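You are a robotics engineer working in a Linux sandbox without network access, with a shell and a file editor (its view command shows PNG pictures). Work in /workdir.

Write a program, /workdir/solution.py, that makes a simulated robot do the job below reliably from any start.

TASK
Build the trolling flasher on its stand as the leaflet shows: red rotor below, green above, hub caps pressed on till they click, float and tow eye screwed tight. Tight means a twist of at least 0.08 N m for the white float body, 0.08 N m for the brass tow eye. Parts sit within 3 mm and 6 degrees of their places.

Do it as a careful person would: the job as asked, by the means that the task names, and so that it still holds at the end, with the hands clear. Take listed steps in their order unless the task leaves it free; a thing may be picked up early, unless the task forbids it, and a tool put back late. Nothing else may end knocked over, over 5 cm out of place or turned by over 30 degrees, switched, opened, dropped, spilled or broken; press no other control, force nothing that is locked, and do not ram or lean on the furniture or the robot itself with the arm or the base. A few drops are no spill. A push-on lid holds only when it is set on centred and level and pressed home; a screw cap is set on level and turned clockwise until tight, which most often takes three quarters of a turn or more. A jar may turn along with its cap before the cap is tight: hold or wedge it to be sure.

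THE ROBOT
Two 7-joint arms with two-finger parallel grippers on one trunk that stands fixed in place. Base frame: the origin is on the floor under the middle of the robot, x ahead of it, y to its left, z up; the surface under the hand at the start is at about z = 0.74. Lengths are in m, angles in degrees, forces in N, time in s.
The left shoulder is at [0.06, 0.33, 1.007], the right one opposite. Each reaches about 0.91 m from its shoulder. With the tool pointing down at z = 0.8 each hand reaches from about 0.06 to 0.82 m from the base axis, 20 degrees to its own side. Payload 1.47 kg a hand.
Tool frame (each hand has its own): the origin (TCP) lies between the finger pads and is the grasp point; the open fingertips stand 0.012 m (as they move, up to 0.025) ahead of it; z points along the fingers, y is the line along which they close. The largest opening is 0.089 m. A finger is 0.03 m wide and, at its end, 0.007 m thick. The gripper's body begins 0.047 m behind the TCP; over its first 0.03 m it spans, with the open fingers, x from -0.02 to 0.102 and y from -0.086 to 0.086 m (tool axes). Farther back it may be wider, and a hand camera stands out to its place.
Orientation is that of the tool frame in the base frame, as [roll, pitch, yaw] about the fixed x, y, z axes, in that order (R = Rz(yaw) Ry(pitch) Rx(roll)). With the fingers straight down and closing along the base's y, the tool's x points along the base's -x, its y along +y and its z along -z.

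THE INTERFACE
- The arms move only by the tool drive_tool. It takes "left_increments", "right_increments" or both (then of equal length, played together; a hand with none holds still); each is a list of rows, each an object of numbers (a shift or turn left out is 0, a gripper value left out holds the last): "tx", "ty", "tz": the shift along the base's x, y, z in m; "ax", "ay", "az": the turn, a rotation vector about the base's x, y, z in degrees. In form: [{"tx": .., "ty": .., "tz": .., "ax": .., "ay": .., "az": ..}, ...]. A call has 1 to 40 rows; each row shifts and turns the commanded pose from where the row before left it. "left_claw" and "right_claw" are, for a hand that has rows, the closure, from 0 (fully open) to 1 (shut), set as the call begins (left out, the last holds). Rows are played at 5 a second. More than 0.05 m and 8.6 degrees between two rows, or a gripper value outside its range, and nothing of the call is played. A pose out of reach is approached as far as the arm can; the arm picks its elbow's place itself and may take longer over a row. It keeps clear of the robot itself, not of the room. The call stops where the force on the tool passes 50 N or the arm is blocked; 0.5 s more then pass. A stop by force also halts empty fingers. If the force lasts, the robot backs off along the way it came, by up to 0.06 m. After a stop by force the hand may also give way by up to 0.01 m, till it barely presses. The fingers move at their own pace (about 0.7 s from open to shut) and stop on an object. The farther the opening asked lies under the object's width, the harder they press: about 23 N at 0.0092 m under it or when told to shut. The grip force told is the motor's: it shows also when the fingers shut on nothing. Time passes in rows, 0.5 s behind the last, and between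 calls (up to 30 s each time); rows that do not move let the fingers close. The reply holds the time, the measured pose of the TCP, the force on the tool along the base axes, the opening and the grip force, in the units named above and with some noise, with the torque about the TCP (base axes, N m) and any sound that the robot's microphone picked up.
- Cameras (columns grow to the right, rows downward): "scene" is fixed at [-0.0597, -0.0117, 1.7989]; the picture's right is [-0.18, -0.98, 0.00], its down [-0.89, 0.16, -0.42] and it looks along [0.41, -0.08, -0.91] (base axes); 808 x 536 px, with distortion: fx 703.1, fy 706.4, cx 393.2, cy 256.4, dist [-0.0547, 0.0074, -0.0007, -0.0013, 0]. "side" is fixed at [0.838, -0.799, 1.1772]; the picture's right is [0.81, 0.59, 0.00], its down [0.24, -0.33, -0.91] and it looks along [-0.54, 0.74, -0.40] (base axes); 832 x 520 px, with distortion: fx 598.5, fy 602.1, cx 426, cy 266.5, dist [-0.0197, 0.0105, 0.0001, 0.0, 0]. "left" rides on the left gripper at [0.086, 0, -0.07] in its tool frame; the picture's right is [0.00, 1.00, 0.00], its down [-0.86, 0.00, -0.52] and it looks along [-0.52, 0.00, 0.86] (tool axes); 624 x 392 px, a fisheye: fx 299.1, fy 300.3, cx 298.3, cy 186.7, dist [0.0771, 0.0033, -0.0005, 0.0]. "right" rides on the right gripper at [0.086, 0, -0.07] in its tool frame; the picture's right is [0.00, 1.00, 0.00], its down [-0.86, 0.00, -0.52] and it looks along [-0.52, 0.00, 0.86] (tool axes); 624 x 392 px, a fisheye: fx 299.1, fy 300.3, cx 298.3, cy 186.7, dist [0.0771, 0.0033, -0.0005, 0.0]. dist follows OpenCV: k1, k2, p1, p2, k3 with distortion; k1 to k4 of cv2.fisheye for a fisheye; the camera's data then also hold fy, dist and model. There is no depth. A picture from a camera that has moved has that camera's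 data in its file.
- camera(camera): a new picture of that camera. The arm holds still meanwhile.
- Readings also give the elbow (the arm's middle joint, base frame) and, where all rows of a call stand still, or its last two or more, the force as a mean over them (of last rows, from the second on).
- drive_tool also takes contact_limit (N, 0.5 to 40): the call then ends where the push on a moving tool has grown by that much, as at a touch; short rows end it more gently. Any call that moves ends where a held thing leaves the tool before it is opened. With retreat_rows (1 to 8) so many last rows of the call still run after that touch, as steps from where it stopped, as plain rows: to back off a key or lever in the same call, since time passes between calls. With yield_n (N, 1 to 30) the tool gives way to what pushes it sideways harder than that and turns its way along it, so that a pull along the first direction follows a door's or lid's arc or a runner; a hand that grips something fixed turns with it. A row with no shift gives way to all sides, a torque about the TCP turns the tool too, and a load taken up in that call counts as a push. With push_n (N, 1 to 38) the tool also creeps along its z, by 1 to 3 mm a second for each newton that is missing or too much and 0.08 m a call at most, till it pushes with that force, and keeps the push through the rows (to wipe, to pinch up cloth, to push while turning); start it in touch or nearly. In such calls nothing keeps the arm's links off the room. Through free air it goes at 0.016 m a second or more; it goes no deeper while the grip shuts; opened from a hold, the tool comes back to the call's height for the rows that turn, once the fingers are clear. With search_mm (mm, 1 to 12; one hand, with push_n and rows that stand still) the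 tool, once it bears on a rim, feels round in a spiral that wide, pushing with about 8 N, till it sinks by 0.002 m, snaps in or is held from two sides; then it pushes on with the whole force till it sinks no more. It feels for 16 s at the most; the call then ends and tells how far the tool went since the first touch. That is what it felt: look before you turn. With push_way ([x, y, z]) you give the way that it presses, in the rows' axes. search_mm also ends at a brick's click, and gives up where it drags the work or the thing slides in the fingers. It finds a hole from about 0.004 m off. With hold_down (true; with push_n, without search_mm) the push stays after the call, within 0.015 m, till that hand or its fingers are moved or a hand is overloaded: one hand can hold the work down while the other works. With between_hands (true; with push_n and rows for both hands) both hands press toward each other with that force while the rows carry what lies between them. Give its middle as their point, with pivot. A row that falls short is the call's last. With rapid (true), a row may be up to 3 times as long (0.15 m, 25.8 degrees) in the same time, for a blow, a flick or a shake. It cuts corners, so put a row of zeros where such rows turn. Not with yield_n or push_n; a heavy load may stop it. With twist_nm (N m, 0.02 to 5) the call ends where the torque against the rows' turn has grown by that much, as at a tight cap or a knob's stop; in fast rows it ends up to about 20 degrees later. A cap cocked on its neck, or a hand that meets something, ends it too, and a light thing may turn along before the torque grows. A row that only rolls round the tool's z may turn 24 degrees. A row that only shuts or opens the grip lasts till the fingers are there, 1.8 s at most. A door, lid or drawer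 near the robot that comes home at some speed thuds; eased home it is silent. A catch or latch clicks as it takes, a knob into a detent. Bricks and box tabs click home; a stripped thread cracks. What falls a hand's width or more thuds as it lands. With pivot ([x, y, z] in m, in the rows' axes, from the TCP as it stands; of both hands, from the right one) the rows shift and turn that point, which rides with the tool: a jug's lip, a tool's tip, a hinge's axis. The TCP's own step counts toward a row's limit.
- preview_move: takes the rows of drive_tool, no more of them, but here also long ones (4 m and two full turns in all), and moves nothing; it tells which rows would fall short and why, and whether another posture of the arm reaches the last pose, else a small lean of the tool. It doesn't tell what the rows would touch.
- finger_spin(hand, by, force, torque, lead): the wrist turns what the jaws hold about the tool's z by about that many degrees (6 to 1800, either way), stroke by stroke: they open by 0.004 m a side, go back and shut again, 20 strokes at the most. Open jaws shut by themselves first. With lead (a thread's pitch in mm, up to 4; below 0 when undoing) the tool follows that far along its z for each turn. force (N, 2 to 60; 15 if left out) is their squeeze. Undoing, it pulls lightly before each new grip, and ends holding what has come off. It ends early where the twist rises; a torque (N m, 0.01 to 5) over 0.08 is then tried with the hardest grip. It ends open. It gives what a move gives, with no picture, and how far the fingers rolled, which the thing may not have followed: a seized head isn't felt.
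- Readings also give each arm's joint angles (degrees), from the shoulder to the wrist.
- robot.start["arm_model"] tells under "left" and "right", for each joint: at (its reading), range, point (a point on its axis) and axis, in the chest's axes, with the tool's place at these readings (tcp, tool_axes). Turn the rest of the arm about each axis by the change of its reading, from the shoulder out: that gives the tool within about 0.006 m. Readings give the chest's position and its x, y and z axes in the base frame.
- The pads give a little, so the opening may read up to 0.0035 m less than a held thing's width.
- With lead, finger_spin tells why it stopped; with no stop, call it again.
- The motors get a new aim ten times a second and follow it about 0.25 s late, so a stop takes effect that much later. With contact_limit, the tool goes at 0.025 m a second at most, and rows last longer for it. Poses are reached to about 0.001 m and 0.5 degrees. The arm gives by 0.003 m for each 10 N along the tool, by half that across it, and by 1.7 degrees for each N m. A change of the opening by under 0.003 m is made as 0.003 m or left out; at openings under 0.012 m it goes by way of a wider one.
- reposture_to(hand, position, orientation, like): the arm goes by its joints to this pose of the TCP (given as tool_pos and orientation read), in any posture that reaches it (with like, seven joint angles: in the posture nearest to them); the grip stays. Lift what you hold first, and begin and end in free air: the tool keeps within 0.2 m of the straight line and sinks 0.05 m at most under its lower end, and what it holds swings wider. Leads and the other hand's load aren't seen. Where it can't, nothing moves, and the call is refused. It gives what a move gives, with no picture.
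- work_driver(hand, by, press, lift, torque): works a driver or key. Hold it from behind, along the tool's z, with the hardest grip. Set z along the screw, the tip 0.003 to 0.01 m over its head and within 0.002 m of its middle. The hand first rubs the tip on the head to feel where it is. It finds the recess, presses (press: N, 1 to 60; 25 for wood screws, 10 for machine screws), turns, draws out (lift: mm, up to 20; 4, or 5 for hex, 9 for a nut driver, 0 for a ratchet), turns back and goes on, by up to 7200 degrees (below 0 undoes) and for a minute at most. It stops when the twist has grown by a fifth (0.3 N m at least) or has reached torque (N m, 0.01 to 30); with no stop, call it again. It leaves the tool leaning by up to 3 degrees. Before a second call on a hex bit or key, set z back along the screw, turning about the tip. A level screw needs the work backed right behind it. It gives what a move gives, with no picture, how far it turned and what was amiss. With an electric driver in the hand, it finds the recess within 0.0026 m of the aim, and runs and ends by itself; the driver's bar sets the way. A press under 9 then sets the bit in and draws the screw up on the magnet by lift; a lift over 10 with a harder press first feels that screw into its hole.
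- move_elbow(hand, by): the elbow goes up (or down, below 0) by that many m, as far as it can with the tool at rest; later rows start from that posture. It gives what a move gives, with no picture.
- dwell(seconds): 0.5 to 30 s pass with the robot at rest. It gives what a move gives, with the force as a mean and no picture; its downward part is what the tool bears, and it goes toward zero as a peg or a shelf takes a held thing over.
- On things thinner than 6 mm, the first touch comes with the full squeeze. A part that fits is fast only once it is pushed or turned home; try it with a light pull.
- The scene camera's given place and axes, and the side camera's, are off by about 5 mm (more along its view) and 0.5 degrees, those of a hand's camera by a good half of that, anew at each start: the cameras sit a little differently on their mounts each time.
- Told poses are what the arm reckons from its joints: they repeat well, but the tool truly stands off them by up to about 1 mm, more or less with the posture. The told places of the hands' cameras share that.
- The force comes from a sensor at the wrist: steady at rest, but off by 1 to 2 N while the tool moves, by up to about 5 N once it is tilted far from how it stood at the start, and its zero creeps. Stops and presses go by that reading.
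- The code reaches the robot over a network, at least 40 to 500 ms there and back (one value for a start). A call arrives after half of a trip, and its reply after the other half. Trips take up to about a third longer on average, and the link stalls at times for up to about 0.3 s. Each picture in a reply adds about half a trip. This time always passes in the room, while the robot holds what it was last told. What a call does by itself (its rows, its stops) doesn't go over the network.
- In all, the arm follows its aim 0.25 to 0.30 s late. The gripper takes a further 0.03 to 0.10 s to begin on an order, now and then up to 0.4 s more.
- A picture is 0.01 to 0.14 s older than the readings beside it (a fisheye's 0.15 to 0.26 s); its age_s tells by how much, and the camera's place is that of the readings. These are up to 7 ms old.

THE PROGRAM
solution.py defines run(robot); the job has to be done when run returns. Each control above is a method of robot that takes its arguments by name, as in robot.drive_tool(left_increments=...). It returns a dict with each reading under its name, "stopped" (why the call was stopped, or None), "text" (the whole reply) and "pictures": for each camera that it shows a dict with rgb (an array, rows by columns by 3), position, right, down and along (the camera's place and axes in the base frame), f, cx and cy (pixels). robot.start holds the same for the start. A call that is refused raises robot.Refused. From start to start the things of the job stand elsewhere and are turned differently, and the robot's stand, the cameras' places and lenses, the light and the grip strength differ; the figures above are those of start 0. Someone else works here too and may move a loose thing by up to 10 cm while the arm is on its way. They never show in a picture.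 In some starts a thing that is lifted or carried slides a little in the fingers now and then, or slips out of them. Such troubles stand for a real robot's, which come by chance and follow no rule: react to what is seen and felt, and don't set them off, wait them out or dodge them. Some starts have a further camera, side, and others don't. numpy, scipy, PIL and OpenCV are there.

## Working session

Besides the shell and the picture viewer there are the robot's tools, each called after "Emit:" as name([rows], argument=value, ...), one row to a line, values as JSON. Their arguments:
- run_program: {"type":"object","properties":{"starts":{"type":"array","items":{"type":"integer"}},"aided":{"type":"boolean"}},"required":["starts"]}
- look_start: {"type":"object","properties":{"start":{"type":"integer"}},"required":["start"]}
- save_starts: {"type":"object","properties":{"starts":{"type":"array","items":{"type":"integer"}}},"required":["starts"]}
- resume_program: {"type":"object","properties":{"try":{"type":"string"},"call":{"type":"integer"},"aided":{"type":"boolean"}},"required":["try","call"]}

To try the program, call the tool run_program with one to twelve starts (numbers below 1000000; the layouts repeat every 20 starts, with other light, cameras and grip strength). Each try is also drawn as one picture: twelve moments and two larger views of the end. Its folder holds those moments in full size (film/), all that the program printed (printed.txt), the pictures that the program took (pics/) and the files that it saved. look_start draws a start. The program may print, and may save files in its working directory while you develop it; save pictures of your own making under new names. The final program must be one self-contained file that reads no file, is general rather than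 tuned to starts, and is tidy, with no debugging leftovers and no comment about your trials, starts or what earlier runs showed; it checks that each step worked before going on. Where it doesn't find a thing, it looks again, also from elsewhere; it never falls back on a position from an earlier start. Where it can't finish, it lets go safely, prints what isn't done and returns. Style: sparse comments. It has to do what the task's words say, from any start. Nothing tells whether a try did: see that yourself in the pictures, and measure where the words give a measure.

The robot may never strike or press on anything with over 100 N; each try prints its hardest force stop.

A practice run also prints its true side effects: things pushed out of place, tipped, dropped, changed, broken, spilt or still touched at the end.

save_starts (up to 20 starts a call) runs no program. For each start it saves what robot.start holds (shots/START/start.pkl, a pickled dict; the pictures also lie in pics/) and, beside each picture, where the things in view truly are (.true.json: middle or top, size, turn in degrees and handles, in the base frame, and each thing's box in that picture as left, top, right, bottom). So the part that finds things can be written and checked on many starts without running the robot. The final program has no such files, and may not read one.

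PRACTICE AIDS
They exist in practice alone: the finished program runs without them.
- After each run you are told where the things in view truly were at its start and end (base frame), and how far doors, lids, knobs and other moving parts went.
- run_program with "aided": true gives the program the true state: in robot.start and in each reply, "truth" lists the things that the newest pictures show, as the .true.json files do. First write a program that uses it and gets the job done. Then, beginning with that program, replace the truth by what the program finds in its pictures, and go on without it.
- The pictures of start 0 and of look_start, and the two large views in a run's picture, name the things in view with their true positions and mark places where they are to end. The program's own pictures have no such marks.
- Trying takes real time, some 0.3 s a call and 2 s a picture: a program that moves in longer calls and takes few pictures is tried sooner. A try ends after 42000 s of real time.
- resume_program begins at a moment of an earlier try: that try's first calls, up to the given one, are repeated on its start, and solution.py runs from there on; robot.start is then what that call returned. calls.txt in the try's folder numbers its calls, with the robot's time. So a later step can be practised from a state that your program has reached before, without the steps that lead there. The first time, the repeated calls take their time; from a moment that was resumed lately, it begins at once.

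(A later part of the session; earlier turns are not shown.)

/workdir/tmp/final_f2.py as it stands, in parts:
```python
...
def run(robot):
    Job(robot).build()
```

Emit:
run_program(starts=[156,157,158,159,160,170])

```text
start 156: the program ran to its end; ended at 1445 s after 724 calls; force stops 0; side effects: none; picture: runs/033_start156/film.png
truly, at the start (base frame, m): rigging stand middle [0.545, -0.014, 0.756], turned 31.0 degrees; yellow keel weight middle [0.509, 0.122, 0.783], turned -160.0 degrees; pink spacer bead middle [0.543, 0.377, 0.758], turned -7.0 degrees; pink spacer bead middle [0.41, 0.127, 0.746], turned 169.0 degrees; pink spacer bead middle [0.41, -0.155, 0.758], turned -90.0 degrees; red rotor hub middle [0.393, 0.383, 0.764], turned 143.0 degrees; red leaf vane middle [0.489, 0.404, 0.762], turned 86.0 degrees; red leaf vane middle [0.556, 0.321, 0.766], turned 0.0 degrees; red leaf vane middle [0.6, 0.465, 0.75], turned -1.0 degrees; red leaf vane middle [0.488, 0.199, 0.758], turned 96.0 degrees; green rotor hub middle [0.422, -0.366, 0.764], turned 17.0 degrees; green leaf vane middle [0.557, -0.157, 0.766], turned 0.0 degrees; green leaf vane middle [0.485, -0.267, 0.762], turned 104.0 degrees; green leaf vane middle [0.557, -0.281, 0.766], turned 0.0 degrees; green leaf vane middle [0.533, -0.39, 0.752], turned -107.0 degrees; red hub cap middle [0.44, 0.304, 0.757], turned -90.0 degrees
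truly, at the end (base frame, m): rigging stand middle [0.545, -0.014, 0.756], turned 31.0 degrees; yellow keel weight middle [0.545, -0.014, 0.799], turned -151.0 degrees; pink spacer bead middle [0.545, -0.015, 0.794], turned 96.0 degrees; pink spacer bead middle [0.544, -0.014, 0.934], turned 74.0 degrees; red rotor hub middle [0.545, -0.014, 0.812], turned -60.0 degrees; red leaf vane middle [0.572, -0.061, 0.814], turned -60.0 degrees; red leaf vane middle [0.591, 0.013, 0.814], turned 30.0 degrees; red leaf vane middle [0.519, 0.032, 0.814], turned 120.0 degrees; red leaf vane middle [0.499, -0.042, 0.814], turned -150.0 degrees; green rotor hub middle [0.544, -0.014, 0.905], turned -67.0 degrees; green leaf vane middle [0.565, -0.064, 0.906], turned -67.0 degrees; green leaf vane middle [0.495, -0.036, 0.906], turned -156.0 degrees; green leaf vane middle [0.523, 0.035, 0.906], turned 113.0 degrees; green leaf vane middle [0.593, 0.007, 0.906], turned 23.0 degrees; red hub cap middle [0.545, -0.014, 0.83], turned -62.0 degrees; green hub cap middle [0.544, -0.014, 0.922], turned 2.0 degrees
Setback: the red cap slipped out of the fingers
The cap has clicked on.
Screwed tight with 0.36 N m.
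Setback: the green hub slipped out of the fingers
The cap has clicked on.
Screwed tight with 0.33 N m.
The flasher is built.

start 157: the program ran to its end; ended at 1215 s after 676 calls; force stops 0; side effects: none; picture: runs/033_start157/film.png
truly, at the start (base frame, m): rigging stand middle [0.448, 0.006, 0.756], turned 46.0 degrees; yellow keel weight middle [0.46, 0.126, 0.783], turned -100.0 degrees; pink spacer bead middle [0.404, 0.209, 0.758], turned 82.0 degrees; pink spacer bead middle [0.425, 0.129, 0.746], turned 51.0 degrees; pink spacer bead middle [0.44, -0.211, 0.758], turned -48.0 degrees; red rotor hub middle [0.404, 0.391, 0.764], turned 162.0 degrees; red leaf vane middle [0.563, 0.432, 0.75], turned -16.0 degrees; red leaf vane middle [0.556, 0.321, 0.766], turned 0.0 degrees; red leaf vane middle [0.556, 0.259, 0.766], turned 0.0 degrees; red leaf vane middle [0.557, 0.197, 0.766], turned 0.0 degrees; green rotor hub middle [0.445, -0.373, 0.764], turned -160.0 degrees; green leaf vane middle [0.557, -0.157, 0.766], turned 0.0 degrees; green leaf vane middle [0.574, -0.257, 0.759], turned -18.0 degrees; green leaf vane middle [0.348, -0.361, 0.745], turned 126.0 degrees; green leaf vane middle [0.557, -0.343, 0.766], turned 0.0 degrees; red hub cap middle [0.44, 0.304, 0.757], turned -90.0 degrees
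truly, at the end (base frame, m): rigging stand middle [0.448, 0.006, 0.756], turned 46.0 degrees; yellow keel weight middle [0.448, 0.006, 0.799], turned -136.0 degrees; pink spacer bead middle [0.448, 0.006, 0.934], turned -138.0 degrees; pink spacer bead middle [0.448, 0.006, 0.887], turned 153.0 degrees; pink spacer bead middle [0.448, 0.005, 0.794], turned -132.0 degrees; red rotor hub middle [0.448, 0.005, 0.812], turned -130.0 degrees; red leaf vane middle [0.408, 0.041, 0.814], turned 139.0 degrees; red leaf vane middle [0.482, 0.047, 0.814], turned 50.0 degrees; red leaf vane middle [0.413, -0.036, 0.814], turned -131.0 degrees; red leaf vane middle [0.489, -0.029, 0.814], turned -40.0 degrees; green rotor hub middle [0.448, 0.006, 0.905], turned 50.0 degrees; green leaf vane middle [0.406, 0.04, 0.906], turned 140.0 degrees; green leaf vane middle [0.413, -0.035, 0.906], turned -130.0 degrees; green leaf vane middle [0.482, 0.047, 0.906], turned 51.0 degrees; green leaf vane middle [0.489, -0.029, 0.906], turned -40.0 degrees; red hub cap middle [0.448, 0.005, 0.83], turned 36.0 degrees
Setback: the red vane had to be moved into the open
The cap has clicked on.
Screwed tight with 0.39 N m.
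The cap has clicked on.
Setback: the eye had to be moved into the open
Screwed tight with 0.27 N m.
The flasher is built.

start 158: the program ran to its end; ended at 1053 s after 661 calls; force stops 0; side effects: none; picture: runs/033_start158/film.png
truly, at the start (base frame, m): rigging stand middle [0.435, 0.055, 0.756], turned 36.0 degrees; yellow keel weight middle [0.416, 0.173, 0.783], turned 24.0 degrees; pink spacer bead middle [0.362, 0.509, 0.746], turned -159.0 degrees; pink spacer bead middle [0.469, 0.178, 0.746], turned -164.0 degrees; pink spacer bead middle [0.336, -0.098, 0.758], turned 122.0 degrees; red rotor hub middle [0.39, 0.428, 0.764], turned -90.0 degrees; red leaf vane middle [0.435, 0.528, 0.75], turned 109.0 degrees; red leaf vane middle [0.506, 0.371, 0.766], turned 0.0 degrees; red leaf vane middle [0.506, 0.309, 0.766], turned 0.0 degrees; red leaf vane middle [0.43, 0.254, 0.758], turned 74.0 degrees; green rotor hub middle [0.288, -0.245, 0.752], turned -30.0 degrees; green leaf vane middle [0.507, -0.107, 0.766], turned 0.0 degrees; green leaf vane middle [0.507, -0.169, 0.766], turned 0.0 degrees; green leaf vane middle [0.507, -0.231, 0.766], turned 0.0 degrees; green leaf vane middle [0.494, -0.356, 0.754], turned -134.0 degrees; red hub cap middle [0.39, 0.354, 0.757], turned -90.0 degrees
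truly, at the end (base frame, m): rigging stand middle [0.435, 0.055, 0.756], turned 36.0 degrees; yellow keel weight middle [0.435, 0.055, 0.799], turned 34.0 degrees; pink spacer bead middle [0.435, 0.055, 0.934], turned 74.0 degrees; pink spacer bead middle [0.435, 0.055, 0.794], turned -55.0 degrees; red rotor hub middle [0.435, 0.055, 0.812], turned 115.0 degrees; red leaf vane middle [0.412, 0.104, 0.814], turned 116.0 degrees; red leaf vane middle [0.483, 0.079, 0.814], turned 27.0 degrees; red leaf vane middle [0.387, 0.032, 0.814], turned -154.0 degrees; red leaf vane middle [0.458, 0.007, 0.814], turned -65.0 degrees; green rotor hub middle [0.435, 0.055, 0.905], turned -54.0 degrees; green leaf vane middle [0.403, 0.099, 0.906], turned 127.0 degrees; green leaf vane middle [0.478, 0.087, 0.906], turned 36.0 degrees; green leaf vane middle [0.467, 0.012, 0.906], turned -54.0 degrees; green leaf vane middle [0.392, 0.024, 0.906], turned -144.0 degrees; red hub cap middle [0.435, 0.055, 0.83], turned -15.0 degrees; green hub cap middle [0.435, 0.055, 0.922], turned -69.0 degrees
The cap has clicked on.
Screwed tight with 0.37 N m.
The cap has clicked on.
Screwed tight with 0.43 N m.
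The flasher is built.

start 159: the program ran to its end; ended at 1615 s after 977 calls; force stops 0; side effects: none; picture: runs/033_start159/film.png
truly, at the start (base frame, m): rigging stand middle [0.415, 0.058, 0.756], turned 42.0 degrees; yellow keel weight middle [0.36, 0.26, 0.797], turned -90.0 degrees; pink spacer bead middle [0.398, 0.479, 0.746], turned 91.0 degrees; pink spacer bead middle [0.33, 0.195, 0.747], turned -175.0 degrees; pink spacer bead middle [0.31, -0.105, 0.758], turned -90.0 degrees; red rotor hub middle [0.333, 0.46, 0.764], turned 173.0 degrees; red leaf vane middle [0.522, 0.495, 0.752], turned 53.0 degrees; red leaf vane middle [0.456, 0.371, 0.766], turned 0.0 degrees; red leaf vane middle [0.456, 0.309, 0.766], turned 0.0 degrees; red leaf vane middle [0.456, 0.247, 0.766], turned 0.0 degrees; green rotor hub middle [0.249, -0.232, 0.758], turned 135.0 degrees; green leaf vane middle [0.267, -0.124, 0.751], turned 91.0 degrees; green leaf vane middle [0.445, -0.154, 0.772], turned -175.0 degrees; green leaf vane middle [0.429, -0.271, 0.765], turned -122.0 degrees; green leaf vane middle [0.244, -0.346, 0.75], turned -176.0 degrees; red hub cap middle [0.34, 0.354, 0.757], turned -90.0 degrees
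truly, at the end (base frame, m): rigging stand middle [0.415, 0.058, 0.756], turned 42.0 degrees; yellow keel weight middle [0.415, 0.058, 0.799], turned -139.0 degrees; pink spacer bead middle [0.415, 0.058, 0.934], turned -116.0 degrees; pink spacer bead middle [0.415, 0.057, 0.794], turned 144.0 degrees; red rotor hub middle [0.415, 0.057, 0.812], turned 145.0 degrees; red leaf vane middle [0.371, 0.087, 0.814], turned 145.0 degrees; red leaf vane middle [0.385, 0.013, 0.814], turned -125.0 degrees; red leaf vane middle [0.446, 0.101, 0.814], turned 56.0 degrees; red leaf vane middle [0.459, 0.027, 0.814], turned -35.0 degrees; green rotor hub middle [0.415, 0.058, 0.905], turned 133.0 degrees; green leaf vane middle [0.376, 0.022, 0.906], turned -137.0 degrees; green leaf vane middle [0.454, 0.095, 0.906], turned 44.0 degrees; green leaf vane middle [0.379, 0.097, 0.906], turned 133.0 degrees; green leaf vane middle [0.452, 0.019, 0.906], turned -46.0 degrees; red hub cap middle [0.415, 0.057, 0.83], turned -133.0 degrees; green hub cap middle [0.415, 0.058, 0.922], turned -133.0 degrees
Setback: the keel did not sit right
The cap has clicked on.
Screwed tight with 0.20 N m.
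Setback: the green vane slipped out of the fingers
Setback: the green vane had to be moved into the open
The cap has clicked on.
Setback: the bead does not go in
Setback: the bead does not go in
Setback: the bead does not go in
Screwed tight with 0.43 N m.
The flasher is built.

start 160: the program ran to its end; ended at 1310 s after 657 calls; force stops 0; side effects: none; picture: runs/033_start160/film.png
truly, at the start (base frame, m): rigging stand middle [0.43, -0.062, 0.756], turned -123.0 degrees; yellow keel weight middle [0.36, 0.11, 0.797], turned -90.0 degrees; pink spacer bead middle [0.465, 0.258, 0.758], turned 100.0 degrees; pink spacer bead middle [0.315, 0.073, 0.758], turned -103.0 degrees; pink spacer bead middle [0.267, -0.313, 0.746], turned -74.0 degrees; red rotor hub middle [0.266, 0.24, 0.762], turned 7.0 degrees; red leaf vane middle [0.435, 0.364, 0.751], turned 10.0 degrees; red leaf vane middle [0.457, 0.221, 0.766], turned 0.0 degrees; red leaf vane middle [0.457, 0.159, 0.766], turned 0.0 degrees; red leaf vane middle [0.457, 0.097, 0.766], turned 0.0 degrees; green rotor hub middle [0.25, -0.373, 0.752], turned 136.0 degrees; green leaf vane middle [0.462, -0.251, 0.766], turned 0.0 degrees; green leaf vane middle [0.421, -0.487, 0.751], turned -180.0 degrees; green leaf vane middle [0.32, -0.426, 0.762], turned -116.0 degrees; green leaf vane middle [0.534, -0.437, 0.752], turned 0.0 degrees; red hub cap middle [0.34, 0.204, 0.757], turned -90.0 degrees
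truly, at the end (base frame, m): rigging stand middle [0.43, -0.062, 0.756], turned -123.0 degrees; yellow keel weight middle [0.43, -0.062, 0.799], turned 56.0 degrees; pink spacer bead middle [0.43, -0.062, 0.934], turned 69.0 degrees; pink spacer bead middle [0.43, -0.062, 0.887], turned -77.0 degrees; red rotor hub middle [0.43, -0.062, 0.812], turned 54.0 degrees; red leaf vane middle [0.472, -0.094, 0.814], turned -37.0 degrees; red leaf vane middle [0.461, -0.018, 0.814], turned 55.0 degrees; red leaf vane middle [0.397, -0.105, 0.814], turned -127.0 degrees; red leaf vane middle [0.386, -0.03, 0.814], turned 143.0 degrees; green rotor hub middle [0.43, -0.062, 0.905], turned 159.0 degrees; green leaf vane middle [0.48, -0.081, 0.906], turned -21.0 degrees; green leaf vane middle [0.411, -0.111, 0.906], turned -111.0 degrees; green leaf vane middle [0.38, -0.042, 0.906], turned 158.0 degrees; green leaf vane middle [0.449, -0.012, 0.906], turned 68.0 degrees; red hub cap middle [0.43, -0.062, 0.83], turned 6.0 degrees; green hub cap middle [0.43, -0.062, 0.922], turned -141.0 degrees
The cap has clicked on.
Screwed tight with 0.34 N m.
The cap has clicked on.
Screwed tight with 0.29 N m.
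The flasher is built.

start 170: the program ran to its end; ended at 1210 s after 760 calls; force stops 0; side effects: none; picture: runs/033_start170/film.png
truly, at the start (base frame, m): rigging stand middle [0.342, 0.011, 0.756], turned 180.0 degrees; yellow keel weight middle [0.419, 0.103, 0.783], turned 12.0 degrees; pink spacer bead middle [0.29, 0.252, 0.758], turned -171.0 degrees; pink spacer bead middle [0.336, 0.195, 0.758], turned -163.0 degrees; pink spacer bead middle [0.31, -0.155, 0.758], turned -90.0 degrees; red rotor hub middle [0.385, 0.399, 0.764], turned 43.0 degrees; red leaf vane middle [0.503, 0.477, 0.753], turned 26.0 degrees; red leaf vane middle [0.471, 0.309, 0.766], turned -6.0 degrees; red leaf vane middle [0.465, 0.247, 0.766], turned -6.0 degrees; red leaf vane middle [0.458, 0.185, 0.766], turned -6.0 degrees; green rotor hub middle [0.289, -0.39, 0.761], turned -77.0 degrees; green leaf vane middle [0.457, -0.157, 0.766], turned 0.0 degrees; green leaf vane middle [0.457, -0.219, 0.766], turned 0.0 degrees; green leaf vane middle [0.457, -0.281, 0.766], turned 0.0 degrees; green leaf vane middle [0.457, -0.343, 0.766], turned 0.0 degrees; red hub cap middle [0.353, 0.304, 0.757], turned -96.0 degrees
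truly, at the end (base frame, m): rigging stand middle [0.342, 0.011, 0.756], turned 180.0 degrees; yellow keel weight middle [0.342, 0.011, 0.799], turned -2.0 degrees; pink spacer bead middle [0.342, 0.012, 0.934], turned -166.0 degrees; pink spacer bead middle [0.342, 0.011, 0.887], turned -122.0 degrees; red rotor hub middle [0.343, 0.012, 0.812], turned -168.0 degrees; red leaf vane middle [0.334, 0.065, 0.814], turned 99.0 degrees; red leaf vane middle [0.29, 0.001, 0.814], turned -168.0 degrees; red leaf vane middle [0.395, 0.023, 0.814], turned 11.0 degrees; red leaf vane middle [0.353, -0.041, 0.814], turned -79.0 degrees; green rotor hub middle [0.342, 0.012, 0.905], turned -90.0 degrees; green leaf vane middle [0.343, 0.065, 0.906], turned 90.0 degrees; green leaf vane middle [0.289, 0.012, 0.906], turned 180.0 degrees; green leaf vane middle [0.396, 0.012, 0.906], turned 0.0 degrees; green leaf vane middle [0.342, -0.042, 0.907], turned -90.0 degrees; red hub cap middle [0.343, 0.012, 0.83], turned -64.0 degrees; green hub cap middle [0.342, 0.012, 0.922], turned 166.0 degrees
The cap has clicked on.
Screwed tight with 0.18 N m.
Setback: the green hub does not go in
Setback: the green hub does not go in
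Setback: the green hub does not go in
The cap has clicked on.
Screwed tight with 0.53 N m.
The flasher is built.
```

```bash
cd /workdir; export OMP_NUM_THREADS=1; cmp solution.py tmp/final_f2.py && echo f2; python dev/ends.py 033 156 0.545 -0.014 157 0.448 0.006 158 0.435 0.055 159 0.415 0.058 160 0.43 -0.062 170 0.342 0.011; cat dev/ends.py; sed -n 1,5p runs/033_start170/calls.txt | cut -c1-300
```

```text
f2
# ends.py BATCH -> tmp/m.jpg : per try, the last hand pictures that show the tower from the side, cropped round it
import sys,glob,json,cv2,numpy as np,re
stands=dict(zip(sys.argv[2::3],zip(map(float,sys.argv[3::3]),map(float,sys.argv[4::3]))))
rows=[]
for s,(x,y) in stands.items():
    F=sorted(glob.glob(f'/workdir/runs/{sys.argv[1]}_start{s}/pics/*_[lr]*.png'),key=lambda f:int(f.split('/')[-1].split('_')[0]))
    tiles=[]
    for f in F[::-1]:
        j=json.load(open(f[:-4]+'.json')); R=np.array([j['right'],j['down'],j['along']]); 
        def pr(p):
            q=R@(np.array(p)-j['position']); r=np.hypot(*q[:2]); t=np.arctan2(r,q[2]); t=t*(1+j['dist'][0]*t*t); return q[:2]/r*t*j['f']+[j['cx'],j['cy']]
        c=pr([x,y,0.90]); im=cv2.imread(f)
        if not (60<c[0]<564 and 30<c[1]<362): continue
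        M=np.array([[1.2,0,180-1.2*c[0]],[0,1.2,170-1.2*c[1]]]); t=cv2.warpAffine(im,M,(360,340),flags=cv2.INTER_CUBIC)
        cv2.putText(t,s+' '+f.split('/')[-1][:-4],(4,16),0,0.5,(0,255,255),1); tiles.append(t)
        if len(tiles)==2: break
    rows.append(np.hstack(tiles[::-1]+[np.zeros((340,360,3),np.uint8)]*(2-len(tiles))))
rows+= [rows[0]*0]*(len(rows)%2)
cv2.imwrite('/workdir/tmp/m.jpg',np.vstack([np.hstack(rows[k:k+2]) for k in range(0,len(rows),2)]),[cv2.IMWRITE_JPEG_QUALITY,92])
1 3.6 s reposture_to
2 3.7 s camera
3 7.3 s reposture_to
4 7.4 s camera
5 7.6 s camera
```

View /workdir/tmp/m.jpg

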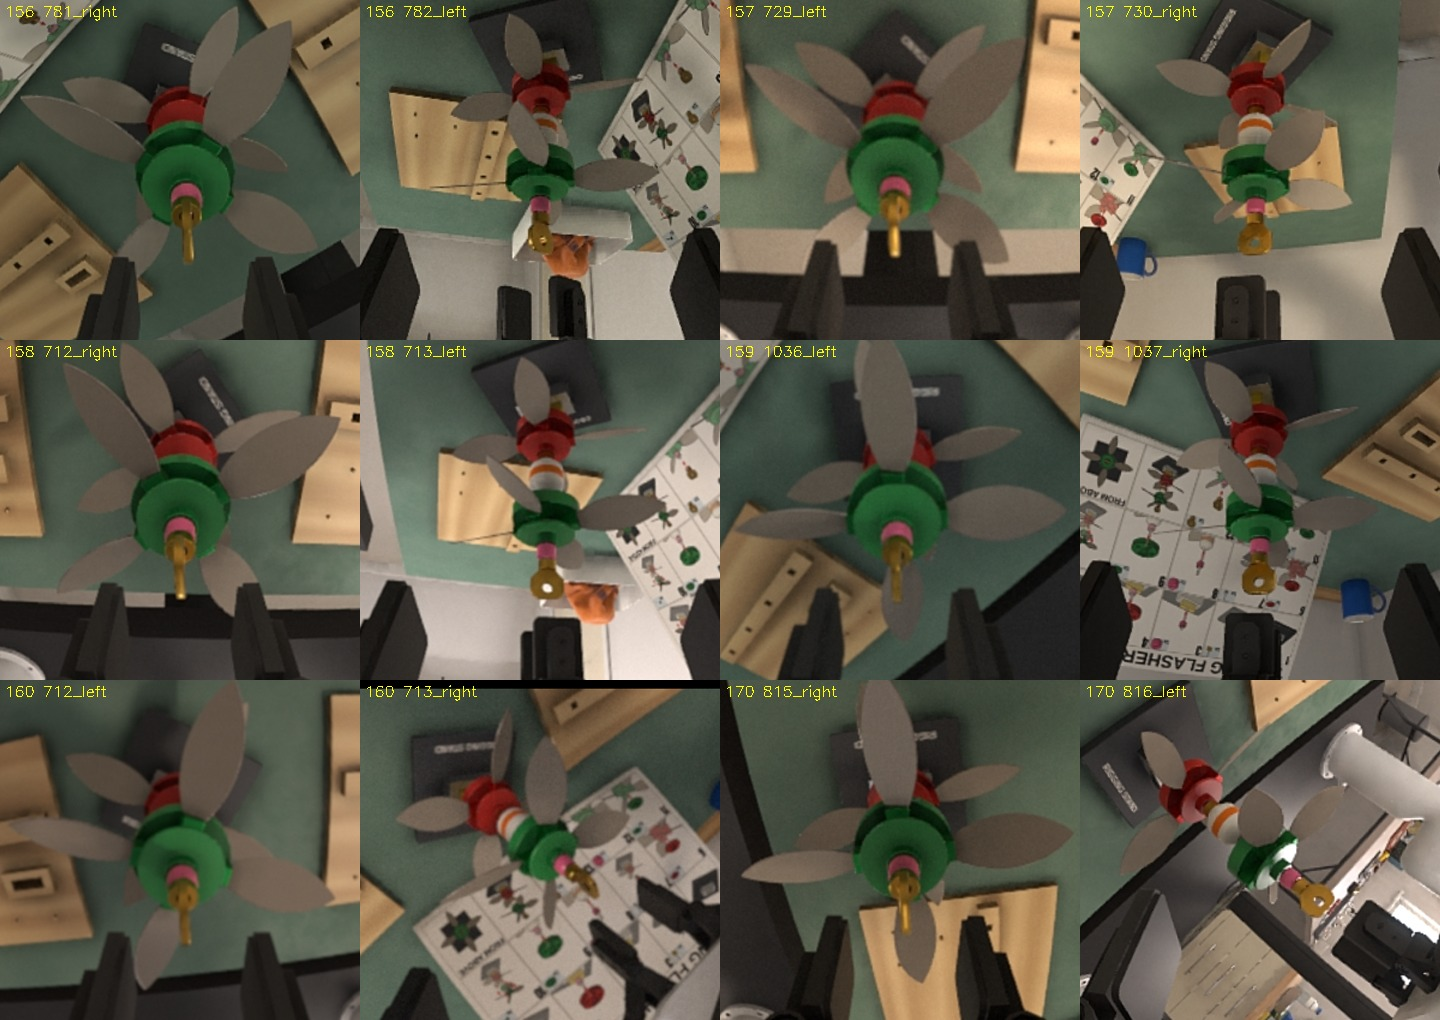

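```bash
cd /workdir; ls -ld --time-style=full-iso runs/033* | awk '{print $7,$9}'; ls -l --time-style=full-iso runs/033_start156/solution.py | awk '{print $7}'; for s in 159 170; do echo == $s; python - <<EOF
import re,itertools
L=[l.split() for l in open('runs/033_start$s/calls.txt')]
out=[]
for k,g in itertools.groupby(L,key=lambda l:l[3]):
    g=list(g)
    if k=='drive_tool' and len(g)>30: out.append((g[0][0],g[-1][0],g[0][1],len(g)))
print(out)
EOF
done; ls runs/033_start170/pics | sed 's/.png//' | grep -v json | sort -n | tr '\n' ' '; echo; ls runs/033_start159/pics | sed 's/.png//' | grep -v json | sort -n | tail -50 | tr '\n' ' '
```

```text
12:34:37.756668587 runs/033_start156
12:25:32.004645568 runs/033_start157
12:11:14.748609410 runs/033_start158
12:59:21.324731161 runs/033_start159
12:29:18.236655110 runs/033_start160
12:28:27.456652968 runs/033_start170
10:28:57.152176514
== 159
[('287', '327', '422.1', 41), ('727', '765', '1171.8', 39), ('771', '809', '1239.9', 39), ('817', '856', '1314.3', 40), ('914', '968', '1479.7', 55)]
== 170
[('258', '298', '365.8', 41), ('369', '408', '587.6', 40), ('411', '451', '648.4', 41), ('454', '493', '710.1', 40), ('702', '756', '1078.7', 55)]
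000_left 000_right 000_scene 000_side 002_left 005_right 006_scene 008_left 011_left 013_left 015_left 018_left 020_left 022_right 025_right 027_right 029_right 031_right 034_right 035_scene 039_left 041_left 044_left 055_left 056_right 062_left 063_right 068_left 070_left 073_left 080_left 081_right 087_left 088_right 092_left 094_left 097_left 106_left 107_right 113_left 114_right 121_left 125_left 127_left 139_left 140_right 145_left 146_right 151_left 153_left 156_left 165_left 166_right 171_left 172_right 177_left 180_left 182_left 194_left 195_right 200_left 201_right 206_left 208_left 211_left 220_right 221_left 234_right 235_left 241_right 242_left 244_left 247_left 249_left 260_left 261_right 272_left 273_right 276_right 279_right 281_right 292_right 293_left 340_right 341_left 345_left 367_right 369_right 371_right 383_right 384_left 389_right 390_left 395_right 398_right 400_right 412_right 413_left 455_right 456_left 500_right 501_left 550_right 552_right 554_right 561_right 562_left 572_right 573_left 577_right 579_right 582_right 591_right 592_left 598_right 599_left 603_right 606_right 608_right 617_right 618_left 623_right 624_left 628_right 632_right 634_right 642_right 643_left 648_right 649_left 654_right 656_right 658_right 669_right 670_left 675_right 676_left 680_right 682_right 688_left 699_left 700_right 711_left 712_right 716_left 719_left 722_left 731_left 732_right 738_left 739_right 741_right 744_right 747_right 756_right 757_left 815_right 816_left 
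650_right 651_left 656_right 657_left 661_right 663_right 665_right 679_right 681_right 684_right 693_left 694_right 708_left 709_right 714_left 715_right 717_right 720_right 722_right 734_right 735_left 747_right 748_left 752_left 755_left 759_left 771_right 772_left 785_right 786_left 830_right 831_left 877_right 878_left 926_right 928_right 932_right 940_right 941_left 946_right 947_left 951_right 953_right 955_right 964_left 965_right 977_left 978_right 1036_left 1037_right 
```

```bash
cd /workdir; python - <<'EOF'
import cv2,numpy as np
def t(run,n):
    im=cv2.imread(f'runs/{run}/pics/{n}.png'); im=im[40:392,110:500]; im=cv2.resize(im,None,fx=1.0,fy=1.0); cv2.putText(im,run[-3:]+' '+n,(4,16),0,0.55,(0,255,255),1); return im
a='033_start170'; b='033_start159'
rows=[[t(a,n) for n in('400_right','412_right','413_left','500_right')],[t(a,n) for n in('550_right','554_right','561_right','562_left')],[t(b,n) for n in('759_left','785_right','786_left','830_right')],[t(b,n) for n in('877_right','878_left','940_right','941_left')]]
cv2.imwrite('tmp/m.jpg',np.vstack([np.hstack(r) for r in rows]),[cv2.IMWRITE_JPEG_QUALITY,92])
EOF
```

```text
(no output)
```

View /workdir/tmp/m.jpg

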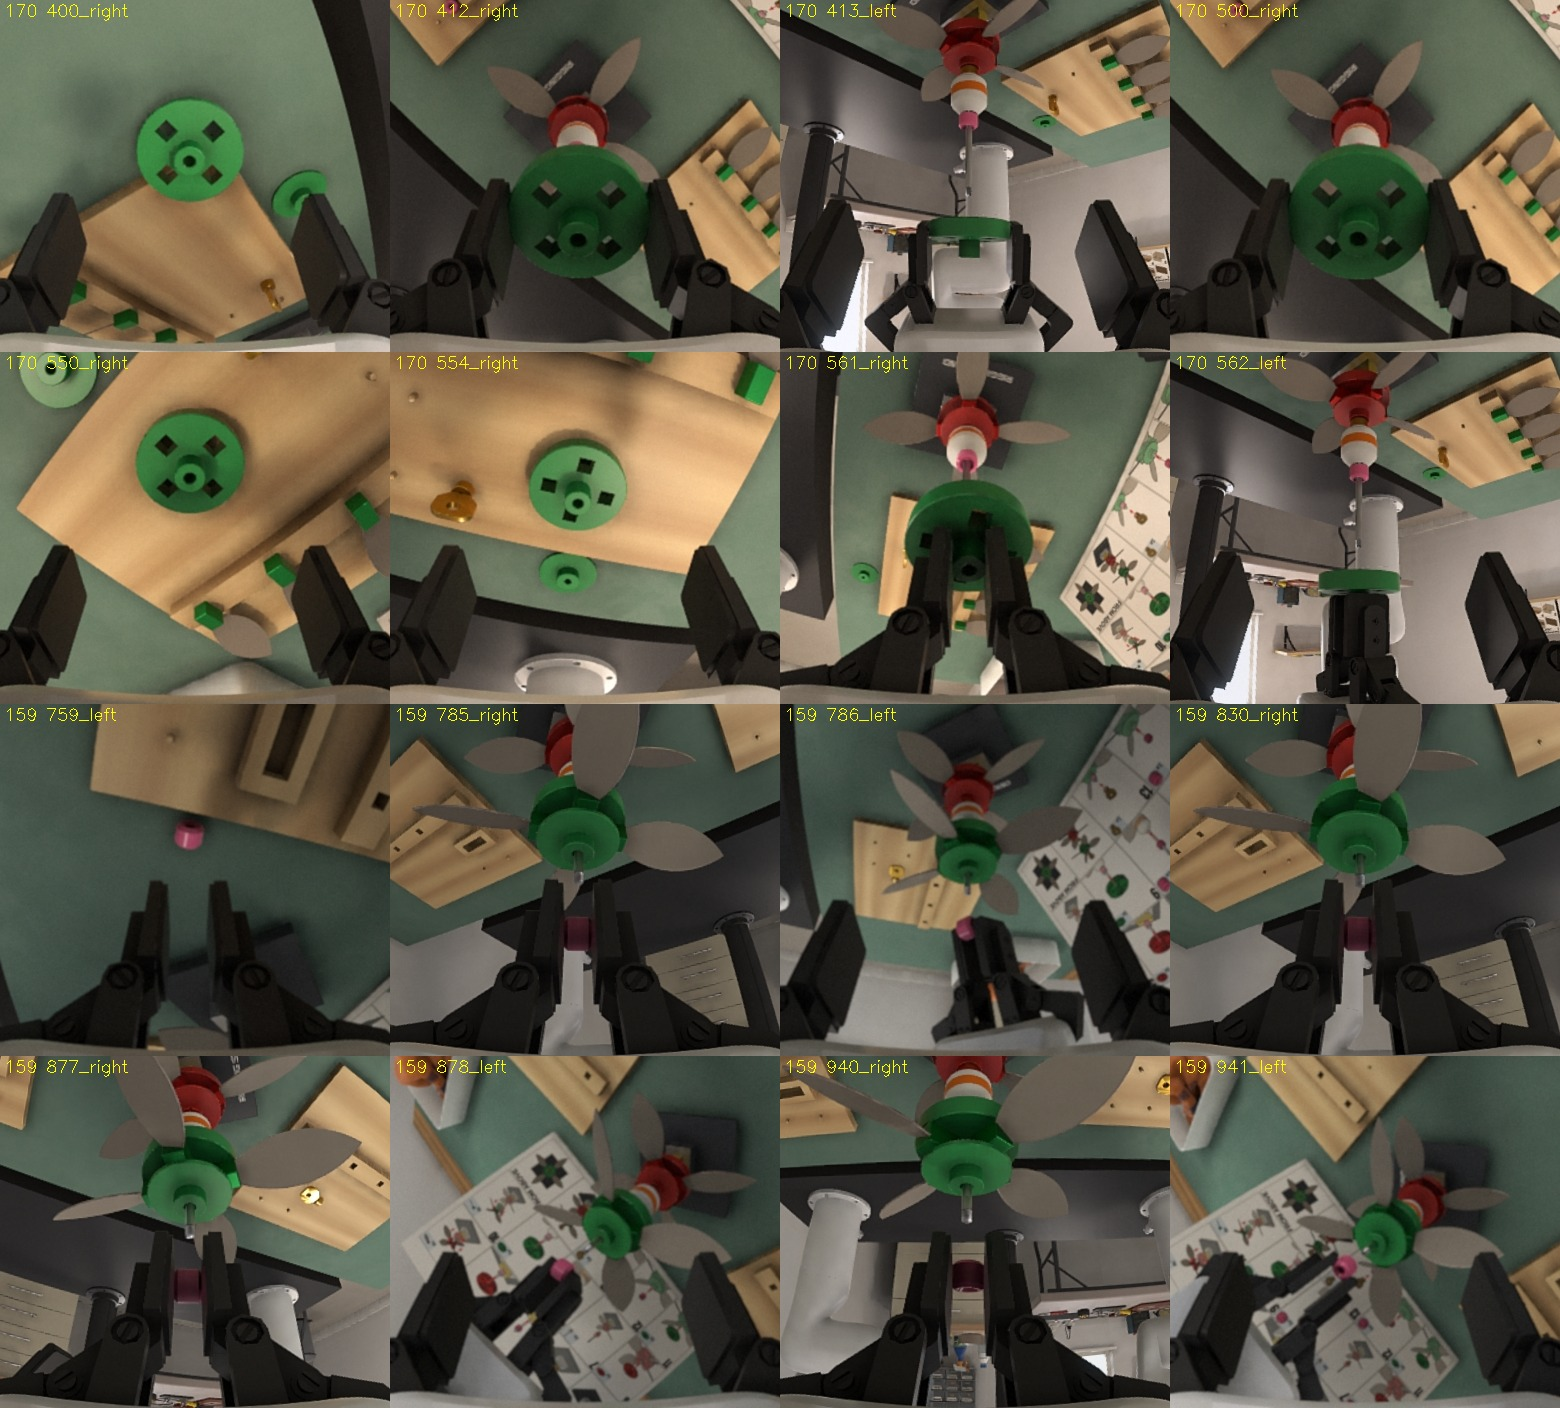

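Emit:
run_program(starts=[161,162,163,164])

```text
start 161: the program ran to its end; ended at 1443 s after 755 calls; force stops 0; side effects: none; picture: runs/034_start161/film.png
truly, at the start (base frame, m): rigging stand middle [0.407, 0.09, 0.756], turned 78.0 degrees; yellow keel weight middle [0.331, 0.247, 0.783], turned -171.0 degrees; pink spacer bead middle [0.283, 0.552, 0.746], turned 120.0 degrees; pink spacer bead middle [0.325, 0.205, 0.746], turned 16.0 degrees; pink spacer bead middle [0.294, -0.033, 0.758], turned -170.0 degrees; red rotor hub middle [0.34, 0.478, 0.764], turned -90.0 degrees; red leaf vane middle [0.484, 0.547, 0.752], turned 54.0 degrees; red leaf vane middle [0.457, 0.421, 0.766], turned 0.0 degrees; red leaf vane middle [0.359, 0.56, 0.75], turned 145.0 degrees; red leaf vane middle [0.403, 0.246, 0.752], turned -83.0 degrees; green rotor hub middle [0.359, -0.276, 0.764], turned -41.0 degrees; green leaf vane middle [0.457, -0.057, 0.766], turned 0.0 degrees; green leaf vane middle [0.243, -0.31, 0.75], turned -89.0 degrees; green leaf vane middle [0.384, -0.16, 0.762], turned -45.0 degrees; green leaf vane middle [0.457, -0.243, 0.766], turned 0.0 degrees; red hub cap middle [0.34, 0.404, 0.757], turned -90.0 degrees
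truly, at the end (base frame, m): rigging stand middle [0.407, 0.09, 0.756], turned 78.0 degrees; yellow keel weight middle [0.407, 0.09, 0.799], turned 76.0 degrees; pink spacer bead middle [0.407, 0.09, 0.794], turned 89.0 degrees; pink spacer bead middle [0.407, 0.09, 0.887], turned 34.0 degrees; pink spacer bead middle [0.407, 0.09, 0.934], turned -172.0 degrees; red rotor hub middle [0.407, 0.09, 0.812], turned 80.0 degrees; red leaf vane middle [0.417, 0.143, 0.814], turned 81.0 degrees; red leaf vane middle [0.461, 0.081, 0.814], turned -9.0 degrees; red leaf vane middle [0.355, 0.099, 0.814], turned 171.0 degrees; red leaf vane middle [0.399, 0.038, 0.814], turned -100.0 degrees; green rotor hub middle [0.407, 0.09, 0.905], turned -9.0 degrees; green leaf vane middle [0.354, 0.097, 0.906], turned 172.0 degrees; green leaf vane middle [0.415, 0.142, 0.907], turned 82.0 degrees; green leaf vane middle [0.399, 0.036, 0.906], turned -99.0 degrees; green leaf vane middle [0.46, 0.081, 0.906], turned -10.0 degrees; red hub cap middle [0.407, 0.09, 0.83], turned 87.0 degrees
The cap has clicked on.
Screwed tight with 0.19 N m.
Setback: the green vane slipped out of the fingers
Setback: the green cap had to be moved into the open
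The cap has clicked on.
Setback: the eye had to be moved into the open
Screwed tight with 0.37 N m.
The flasher is built.

start 162: the program ran to its end; ended at 1215 s after 660 calls; force stops 0; side effects: none; picture: runs/034_start162/film.png
truly, at the start (base frame, m): rigging stand middle [0.574, 0.037, 0.756], turned 75.0 degrees; yellow keel weight middle [0.522, 0.16, 0.783], turned 129.0 degrees; pink spacer bead middle [0.393, 0.284, 0.746], turned 179.0 degrees; pink spacer bead middle [0.458, 0.093, 0.746], turned -159.0 degrees; pink spacer bead middle [0.476, -0.104, 0.758], turned -7.0 degrees; red rotor hub middle [0.49, 0.485, 0.76], turned 110.0 degrees; red leaf vane middle [0.606, 0.433, 0.766], turned 0.0 degrees; red leaf vane middle [0.606, 0.371, 0.766], turned 0.0 degrees; red leaf vane middle [0.606, 0.309, 0.766], turned 0.0 degrees; red leaf vane middle [0.522, 0.258, 0.77], turned 89.0 degrees; green rotor hub middle [0.468, -0.219, 0.764], turned -5.0 degrees; green leaf vane middle [0.607, -0.107, 0.766], turned 0.0 degrees; green leaf vane middle [0.556, -0.247, 0.772], turned 4.0 degrees; green leaf vane middle [0.674, -0.263, 0.752], turned 24.0 degrees; green leaf vane middle [0.522, -0.306, 0.764], turned -8.0 degrees; red hub cap middle [0.49, 0.354, 0.757], turned -90.0 degrees
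truly, at the end (base frame, m): rigging stand middle [0.574, 0.037, 0.756], turned 75.0 degrees; yellow keel weight middle [0.574, 0.037, 0.799], turned -107.0 degrees; pink spacer bead middle [0.574, 0.037, 0.934], turned -94.0 degrees; pink spacer bead middle [0.574, 0.038, 0.794], turned -70.0 degrees; pink spacer bead middle [0.573, 0.037, 0.887], turned -53.0 degrees; red rotor hub middle [0.574, 0.037, 0.812], turned -15.0 degrees; red leaf vane middle [0.586, 0.089, 0.814], turned 76.0 degrees; red leaf vane middle [0.625, 0.024, 0.814], turned -14.0 degrees; red leaf vane middle [0.559, -0.015, 0.814], turned -105.0 degrees; red leaf vane middle [0.521, 0.051, 0.814], turned 165.0 degrees; green rotor hub middle [0.574, 0.038, 0.905], turned -105.0 degrees; green leaf vane middle [0.561, -0.015, 0.906], turned -104.0 degrees; green leaf vane middle [0.522, 0.051, 0.906], turned 166.0 degrees; green leaf vane middle [0.587, 0.089, 0.906], turned 76.0 degrees; green leaf vane middle [0.626, 0.024, 0.906], turned -15.0 degrees; red hub cap middle [0.574, 0.037, 0.83], turned 26.0 degrees
The cap has clicked on.
Screwed tight with 0.44 N m.
The cap has clicked on.
Screwed tight with 0.42 N m.
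The flasher is built.

start 163: the program ran to its end; ended at 1171 s after 685 calls; force stops 0; side effects: none; picture: runs/034_start163/film.png
truly, at the start (base frame, m): rigging stand middle [0.337, 0.042, 0.756], turned 111.0 degrees; yellow keel weight middle [0.35, 0.211, 0.795], turned -19.0 degrees; pink spacer bead middle [0.388, 0.303, 0.758], turned -107.0 degrees; pink spacer bead middle [0.421, 0.189, 0.746], turned -146.0 degrees; pink spacer bead middle [0.285, -0.103, 0.758], turned -169.0 degrees; red rotor hub middle [0.361, 0.445, 0.764], turned -178.0 degrees; red leaf vane middle [0.282, 0.511, 0.75], turned 147.0 degrees; red leaf vane middle [0.456, 0.371, 0.766], turned 0.0 degrees; red leaf vane middle [0.456, 0.309, 0.766], turned 0.0 degrees; red leaf vane middle [0.456, 0.247, 0.766], turned 0.0 degrees; green rotor hub middle [0.34, -0.288, 0.764], turned -90.0 degrees; green leaf vane middle [0.457, -0.107, 0.766], turned 0.0 degrees; green leaf vane middle [0.501, -0.189, 0.761], turned 54.0 degrees; green leaf vane middle [0.224, -0.215, 0.75], turned -105.0 degrees; green leaf vane middle [0.438, -0.334, 0.752], turned -105.0 degrees; red hub cap middle [0.34, 0.354, 0.757], turned -90.0 degrees
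truly, at the end (base frame, m): rigging stand middle [0.337, 0.042, 0.756], turned 111.0 degrees; yellow keel weight middle [0.337, 0.042, 0.799], turned -70.0 degrees; pink spacer bead middle [0.337, 0.042, 0.934], turned -84.0 degrees; pink spacer bead middle [0.338, 0.041, 0.794], turned -31.0 degrees; pink spacer bead middle [0.338, 0.042, 0.887], turned -37.0 degrees; red rotor hub middle [0.337, 0.042, 0.812], turned 14.0 degrees; red leaf vane middle [0.323, 0.094, 0.814], turned 105.0 degrees; red leaf vane middle [0.388, 0.056, 0.814], turned 15.0 degrees; red leaf vane middle [0.285, 0.029, 0.814], turned -165.0 degrees; red leaf vane middle [0.35, -0.009, 0.814], turned -75.0 degrees; green rotor hub middle [0.338, 0.042, 0.905], turned -158.0 degrees; green leaf vane middle [0.288, 0.021, 0.906], turned -157.0 degrees; green leaf vane middle [0.317, 0.091, 0.906], turned 113.0 degrees; green leaf vane middle [0.358, -0.008, 0.906], turned -67.0 degrees; green leaf vane middle [0.387, 0.062, 0.906], turned 21.0 degrees; red hub cap middle [0.337, 0.042, 0.83], turned 94.0 degrees
The cap has clicked on.
Screwed tight with 0.22 N m.
The cap has clicked on.
Setback: the eye slipped out of the fingers
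Screwed tight with 0.26 N m.
The flasher is built.

start 164: the program ran to its end; ended at 1182 s after 707 calls; force stops 0; side effects: none; picture: runs/034_start164/film.png
truly, at the start (base frame, m): rigging stand middle [0.506, -0.059, 0.756], turned -137.0 degrees; yellow keel weight middle [0.46, 0.16, 0.797], turned -90.0 degrees; pink spacer bead middle [0.39, 0.35, 0.758], turned -27.0 degrees; pink spacer bead middle [0.432, 0.113, 0.758], turned -72.0 degrees; pink spacer bead middle [0.448, -0.264, 0.758], turned 2.0 degrees; red rotor hub middle [0.506, 0.395, 0.758], turned 107.0 degrees; red leaf vane middle [0.538, 0.14, 0.764], turned -121.0 degrees; red leaf vane middle [0.556, 0.271, 0.766], turned 0.0 degrees; red leaf vane middle [0.385, 0.423, 0.75], turned 121.0 degrees; red leaf vane middle [0.452, 0.068, 0.75], turned 135.0 degrees; green rotor hub middle [0.437, -0.339, 0.764], turned -150.0 degrees; green leaf vane middle [0.557, -0.207, 0.766], turned 0.0 degrees; green leaf vane middle [0.557, -0.269, 0.766], turned 0.0 degrees; green leaf vane middle [0.393, -0.486, 0.746], turned -149.0 degrees; green leaf vane middle [0.502, -0.448, 0.758], turned -55.0 degrees; red hub cap middle [0.44, 0.254, 0.757], turned -90.0 degrees
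truly, at the end (base frame, m): rigging stand middle [0.506, -0.059, 0.756], turned -137.0 degrees; yellow keel weight middle [0.506, -0.058, 0.799], turned -138.0 degrees; pink spacer bead middle [0.506, -0.059, 0.887], turned -65.0 degrees; pink spacer bead middle [0.506, -0.058, 0.934], turned 147.0 degrees; pink spacer bead middle [0.506, -0.058, 0.794], turned 2.0 degrees; red rotor hub middle [0.506, -0.058, 0.812], turned -48.0 degrees; red leaf vane middle [0.465, -0.093, 0.814], turned -139.0 degrees; red leaf vane middle [0.546, -0.022, 0.814], turned 42.0 degrees; red leaf vane middle [0.542, -0.097, 0.814], turned -47.0 degrees; red leaf vane middle [0.47, -0.019, 0.814], turned 133.0 degrees; green rotor hub middle [0.506, -0.058, 0.905], turned -138.0 degrees; green leaf vane middle [0.542, -0.098, 0.907], turned -48.0 degrees; green leaf vane middle [0.546, -0.022, 0.906], turned 43.0 degrees; green leaf vane middle [0.471, -0.017, 0.906], turned 131.0 degrees; green leaf vane middle [0.466, -0.093, 0.906], turned -139.0 degrees; red hub cap middle [0.506, -0.058, 0.83], turned 0.0 degrees
Setback: the bead is not where it was
The cap has clicked on.
Screwed tight with 0.18 N m.
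The cap has clicked on.
Screwed tight with 0.33 N m.
The flasher is built.
```

```bash
cd /workdir; export OMP_NUM_THREADS=1; cmp solution.py tmp/final_f2.py && cmp solution.py runs/034_start161/solution.py && cmp solution.py runs/033_start156/solution.py && echo "solution.py is the tried file"; python dev/ends.py 034 161 0.407 0.09 162 0.574 0.037 163 0.337 0.042 164 0.506 -0.059; grep -nE "^(import|from) " solution.py; grep -nE "open\(|pickle|truth|imwrite|note\(|show\(" solution.py; grep -nE "^\s*#" solution.py | head -50
```

```text
solution.py is the tried file
7:import collections
8:import contextlib
9:import copy
10:import functools
11:import itertools
12:import math
14:import cv2
15:import numpy as np
16:from scipy.spatial import ConvexHull
17:from scipy.spatial.distance import cdist
18:from scipy.spatial.transform import Rotation
26:# ---------------------------------------------------------------- geometry
110:# ------------------------------------------------------------------ shapes
294:# ------------------------------------------------------------------ vision
299:# Colours as lines in the plane of log(red / green) and log(blue / green), with the mat's colour as the reference.
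563:# ----------------------------------------------------------- finding parts
835:# ---------------------------------------------------------------- the room
971:# -------------------------------------------------------------------- arms
1085:# The twist (N m) from which a screwed part is tight.
1342:# --------------------------------------------------------- keeping clear
1344:# Straight moves by which a hand gets into free air: back along its fingers, out to its own side, and up.
1507:# ------------------------------------------------------------------ grasps
1509:# Room (mm a side) between pads and part before a grip, and on letting go.
1740:# Who takes a part with which grasp, the part's pose for that, and what for: to 'set', 'pass' or 'move' it.
1782:# The grasp and the stroke (degrees) to turn a built part with. The float's rod has to pass the gripper's housing.
1884:# --------------------------------------------------------------- the tower
1886:# The leaflet's order, with the height (mm) of each part's seat above the table.
1986:# ----------------------------------------------------------------- the job
1990:# Where a part is tried, one after the other, until it goes in.
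2090:    # Moving about
2151:    # Looking
2269:    # Taking a part
2418:    # Setting it on
2582:    # Checking
2643:    # The whole of it
```

View /workdir/tmp/m.jpg

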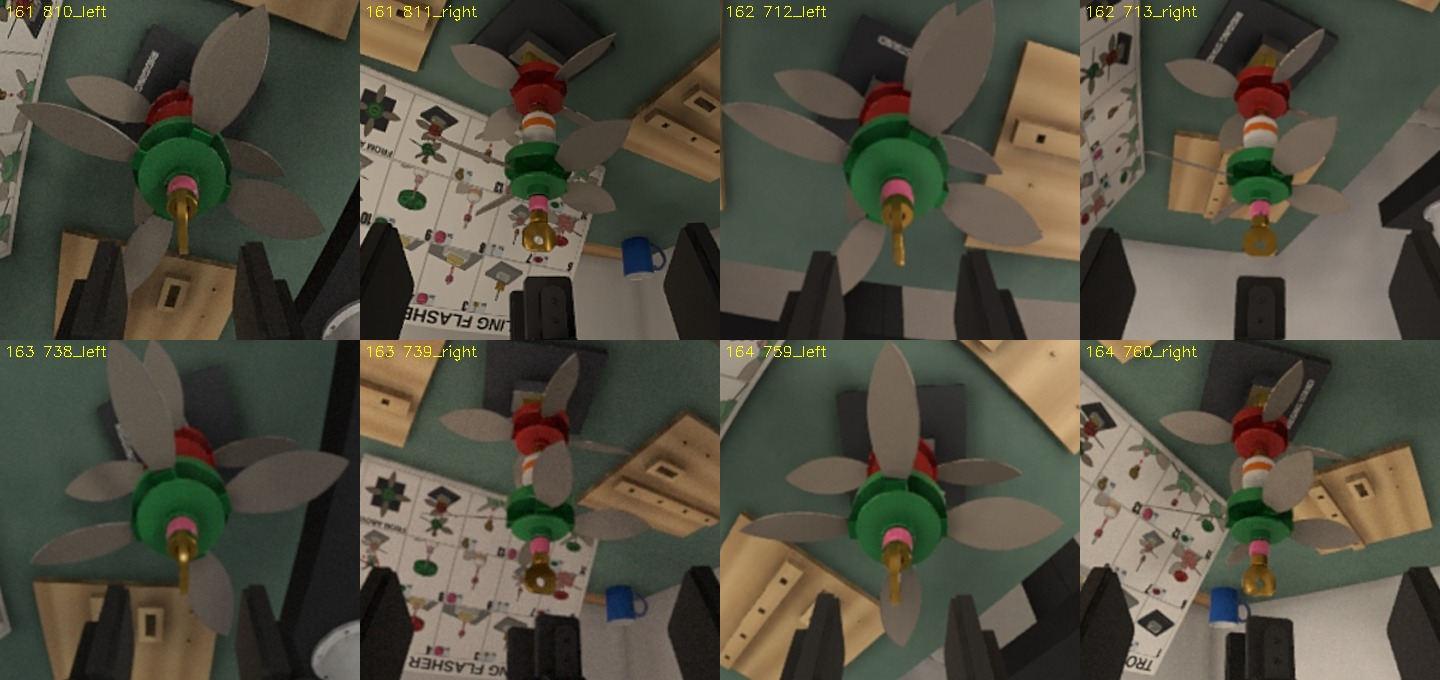

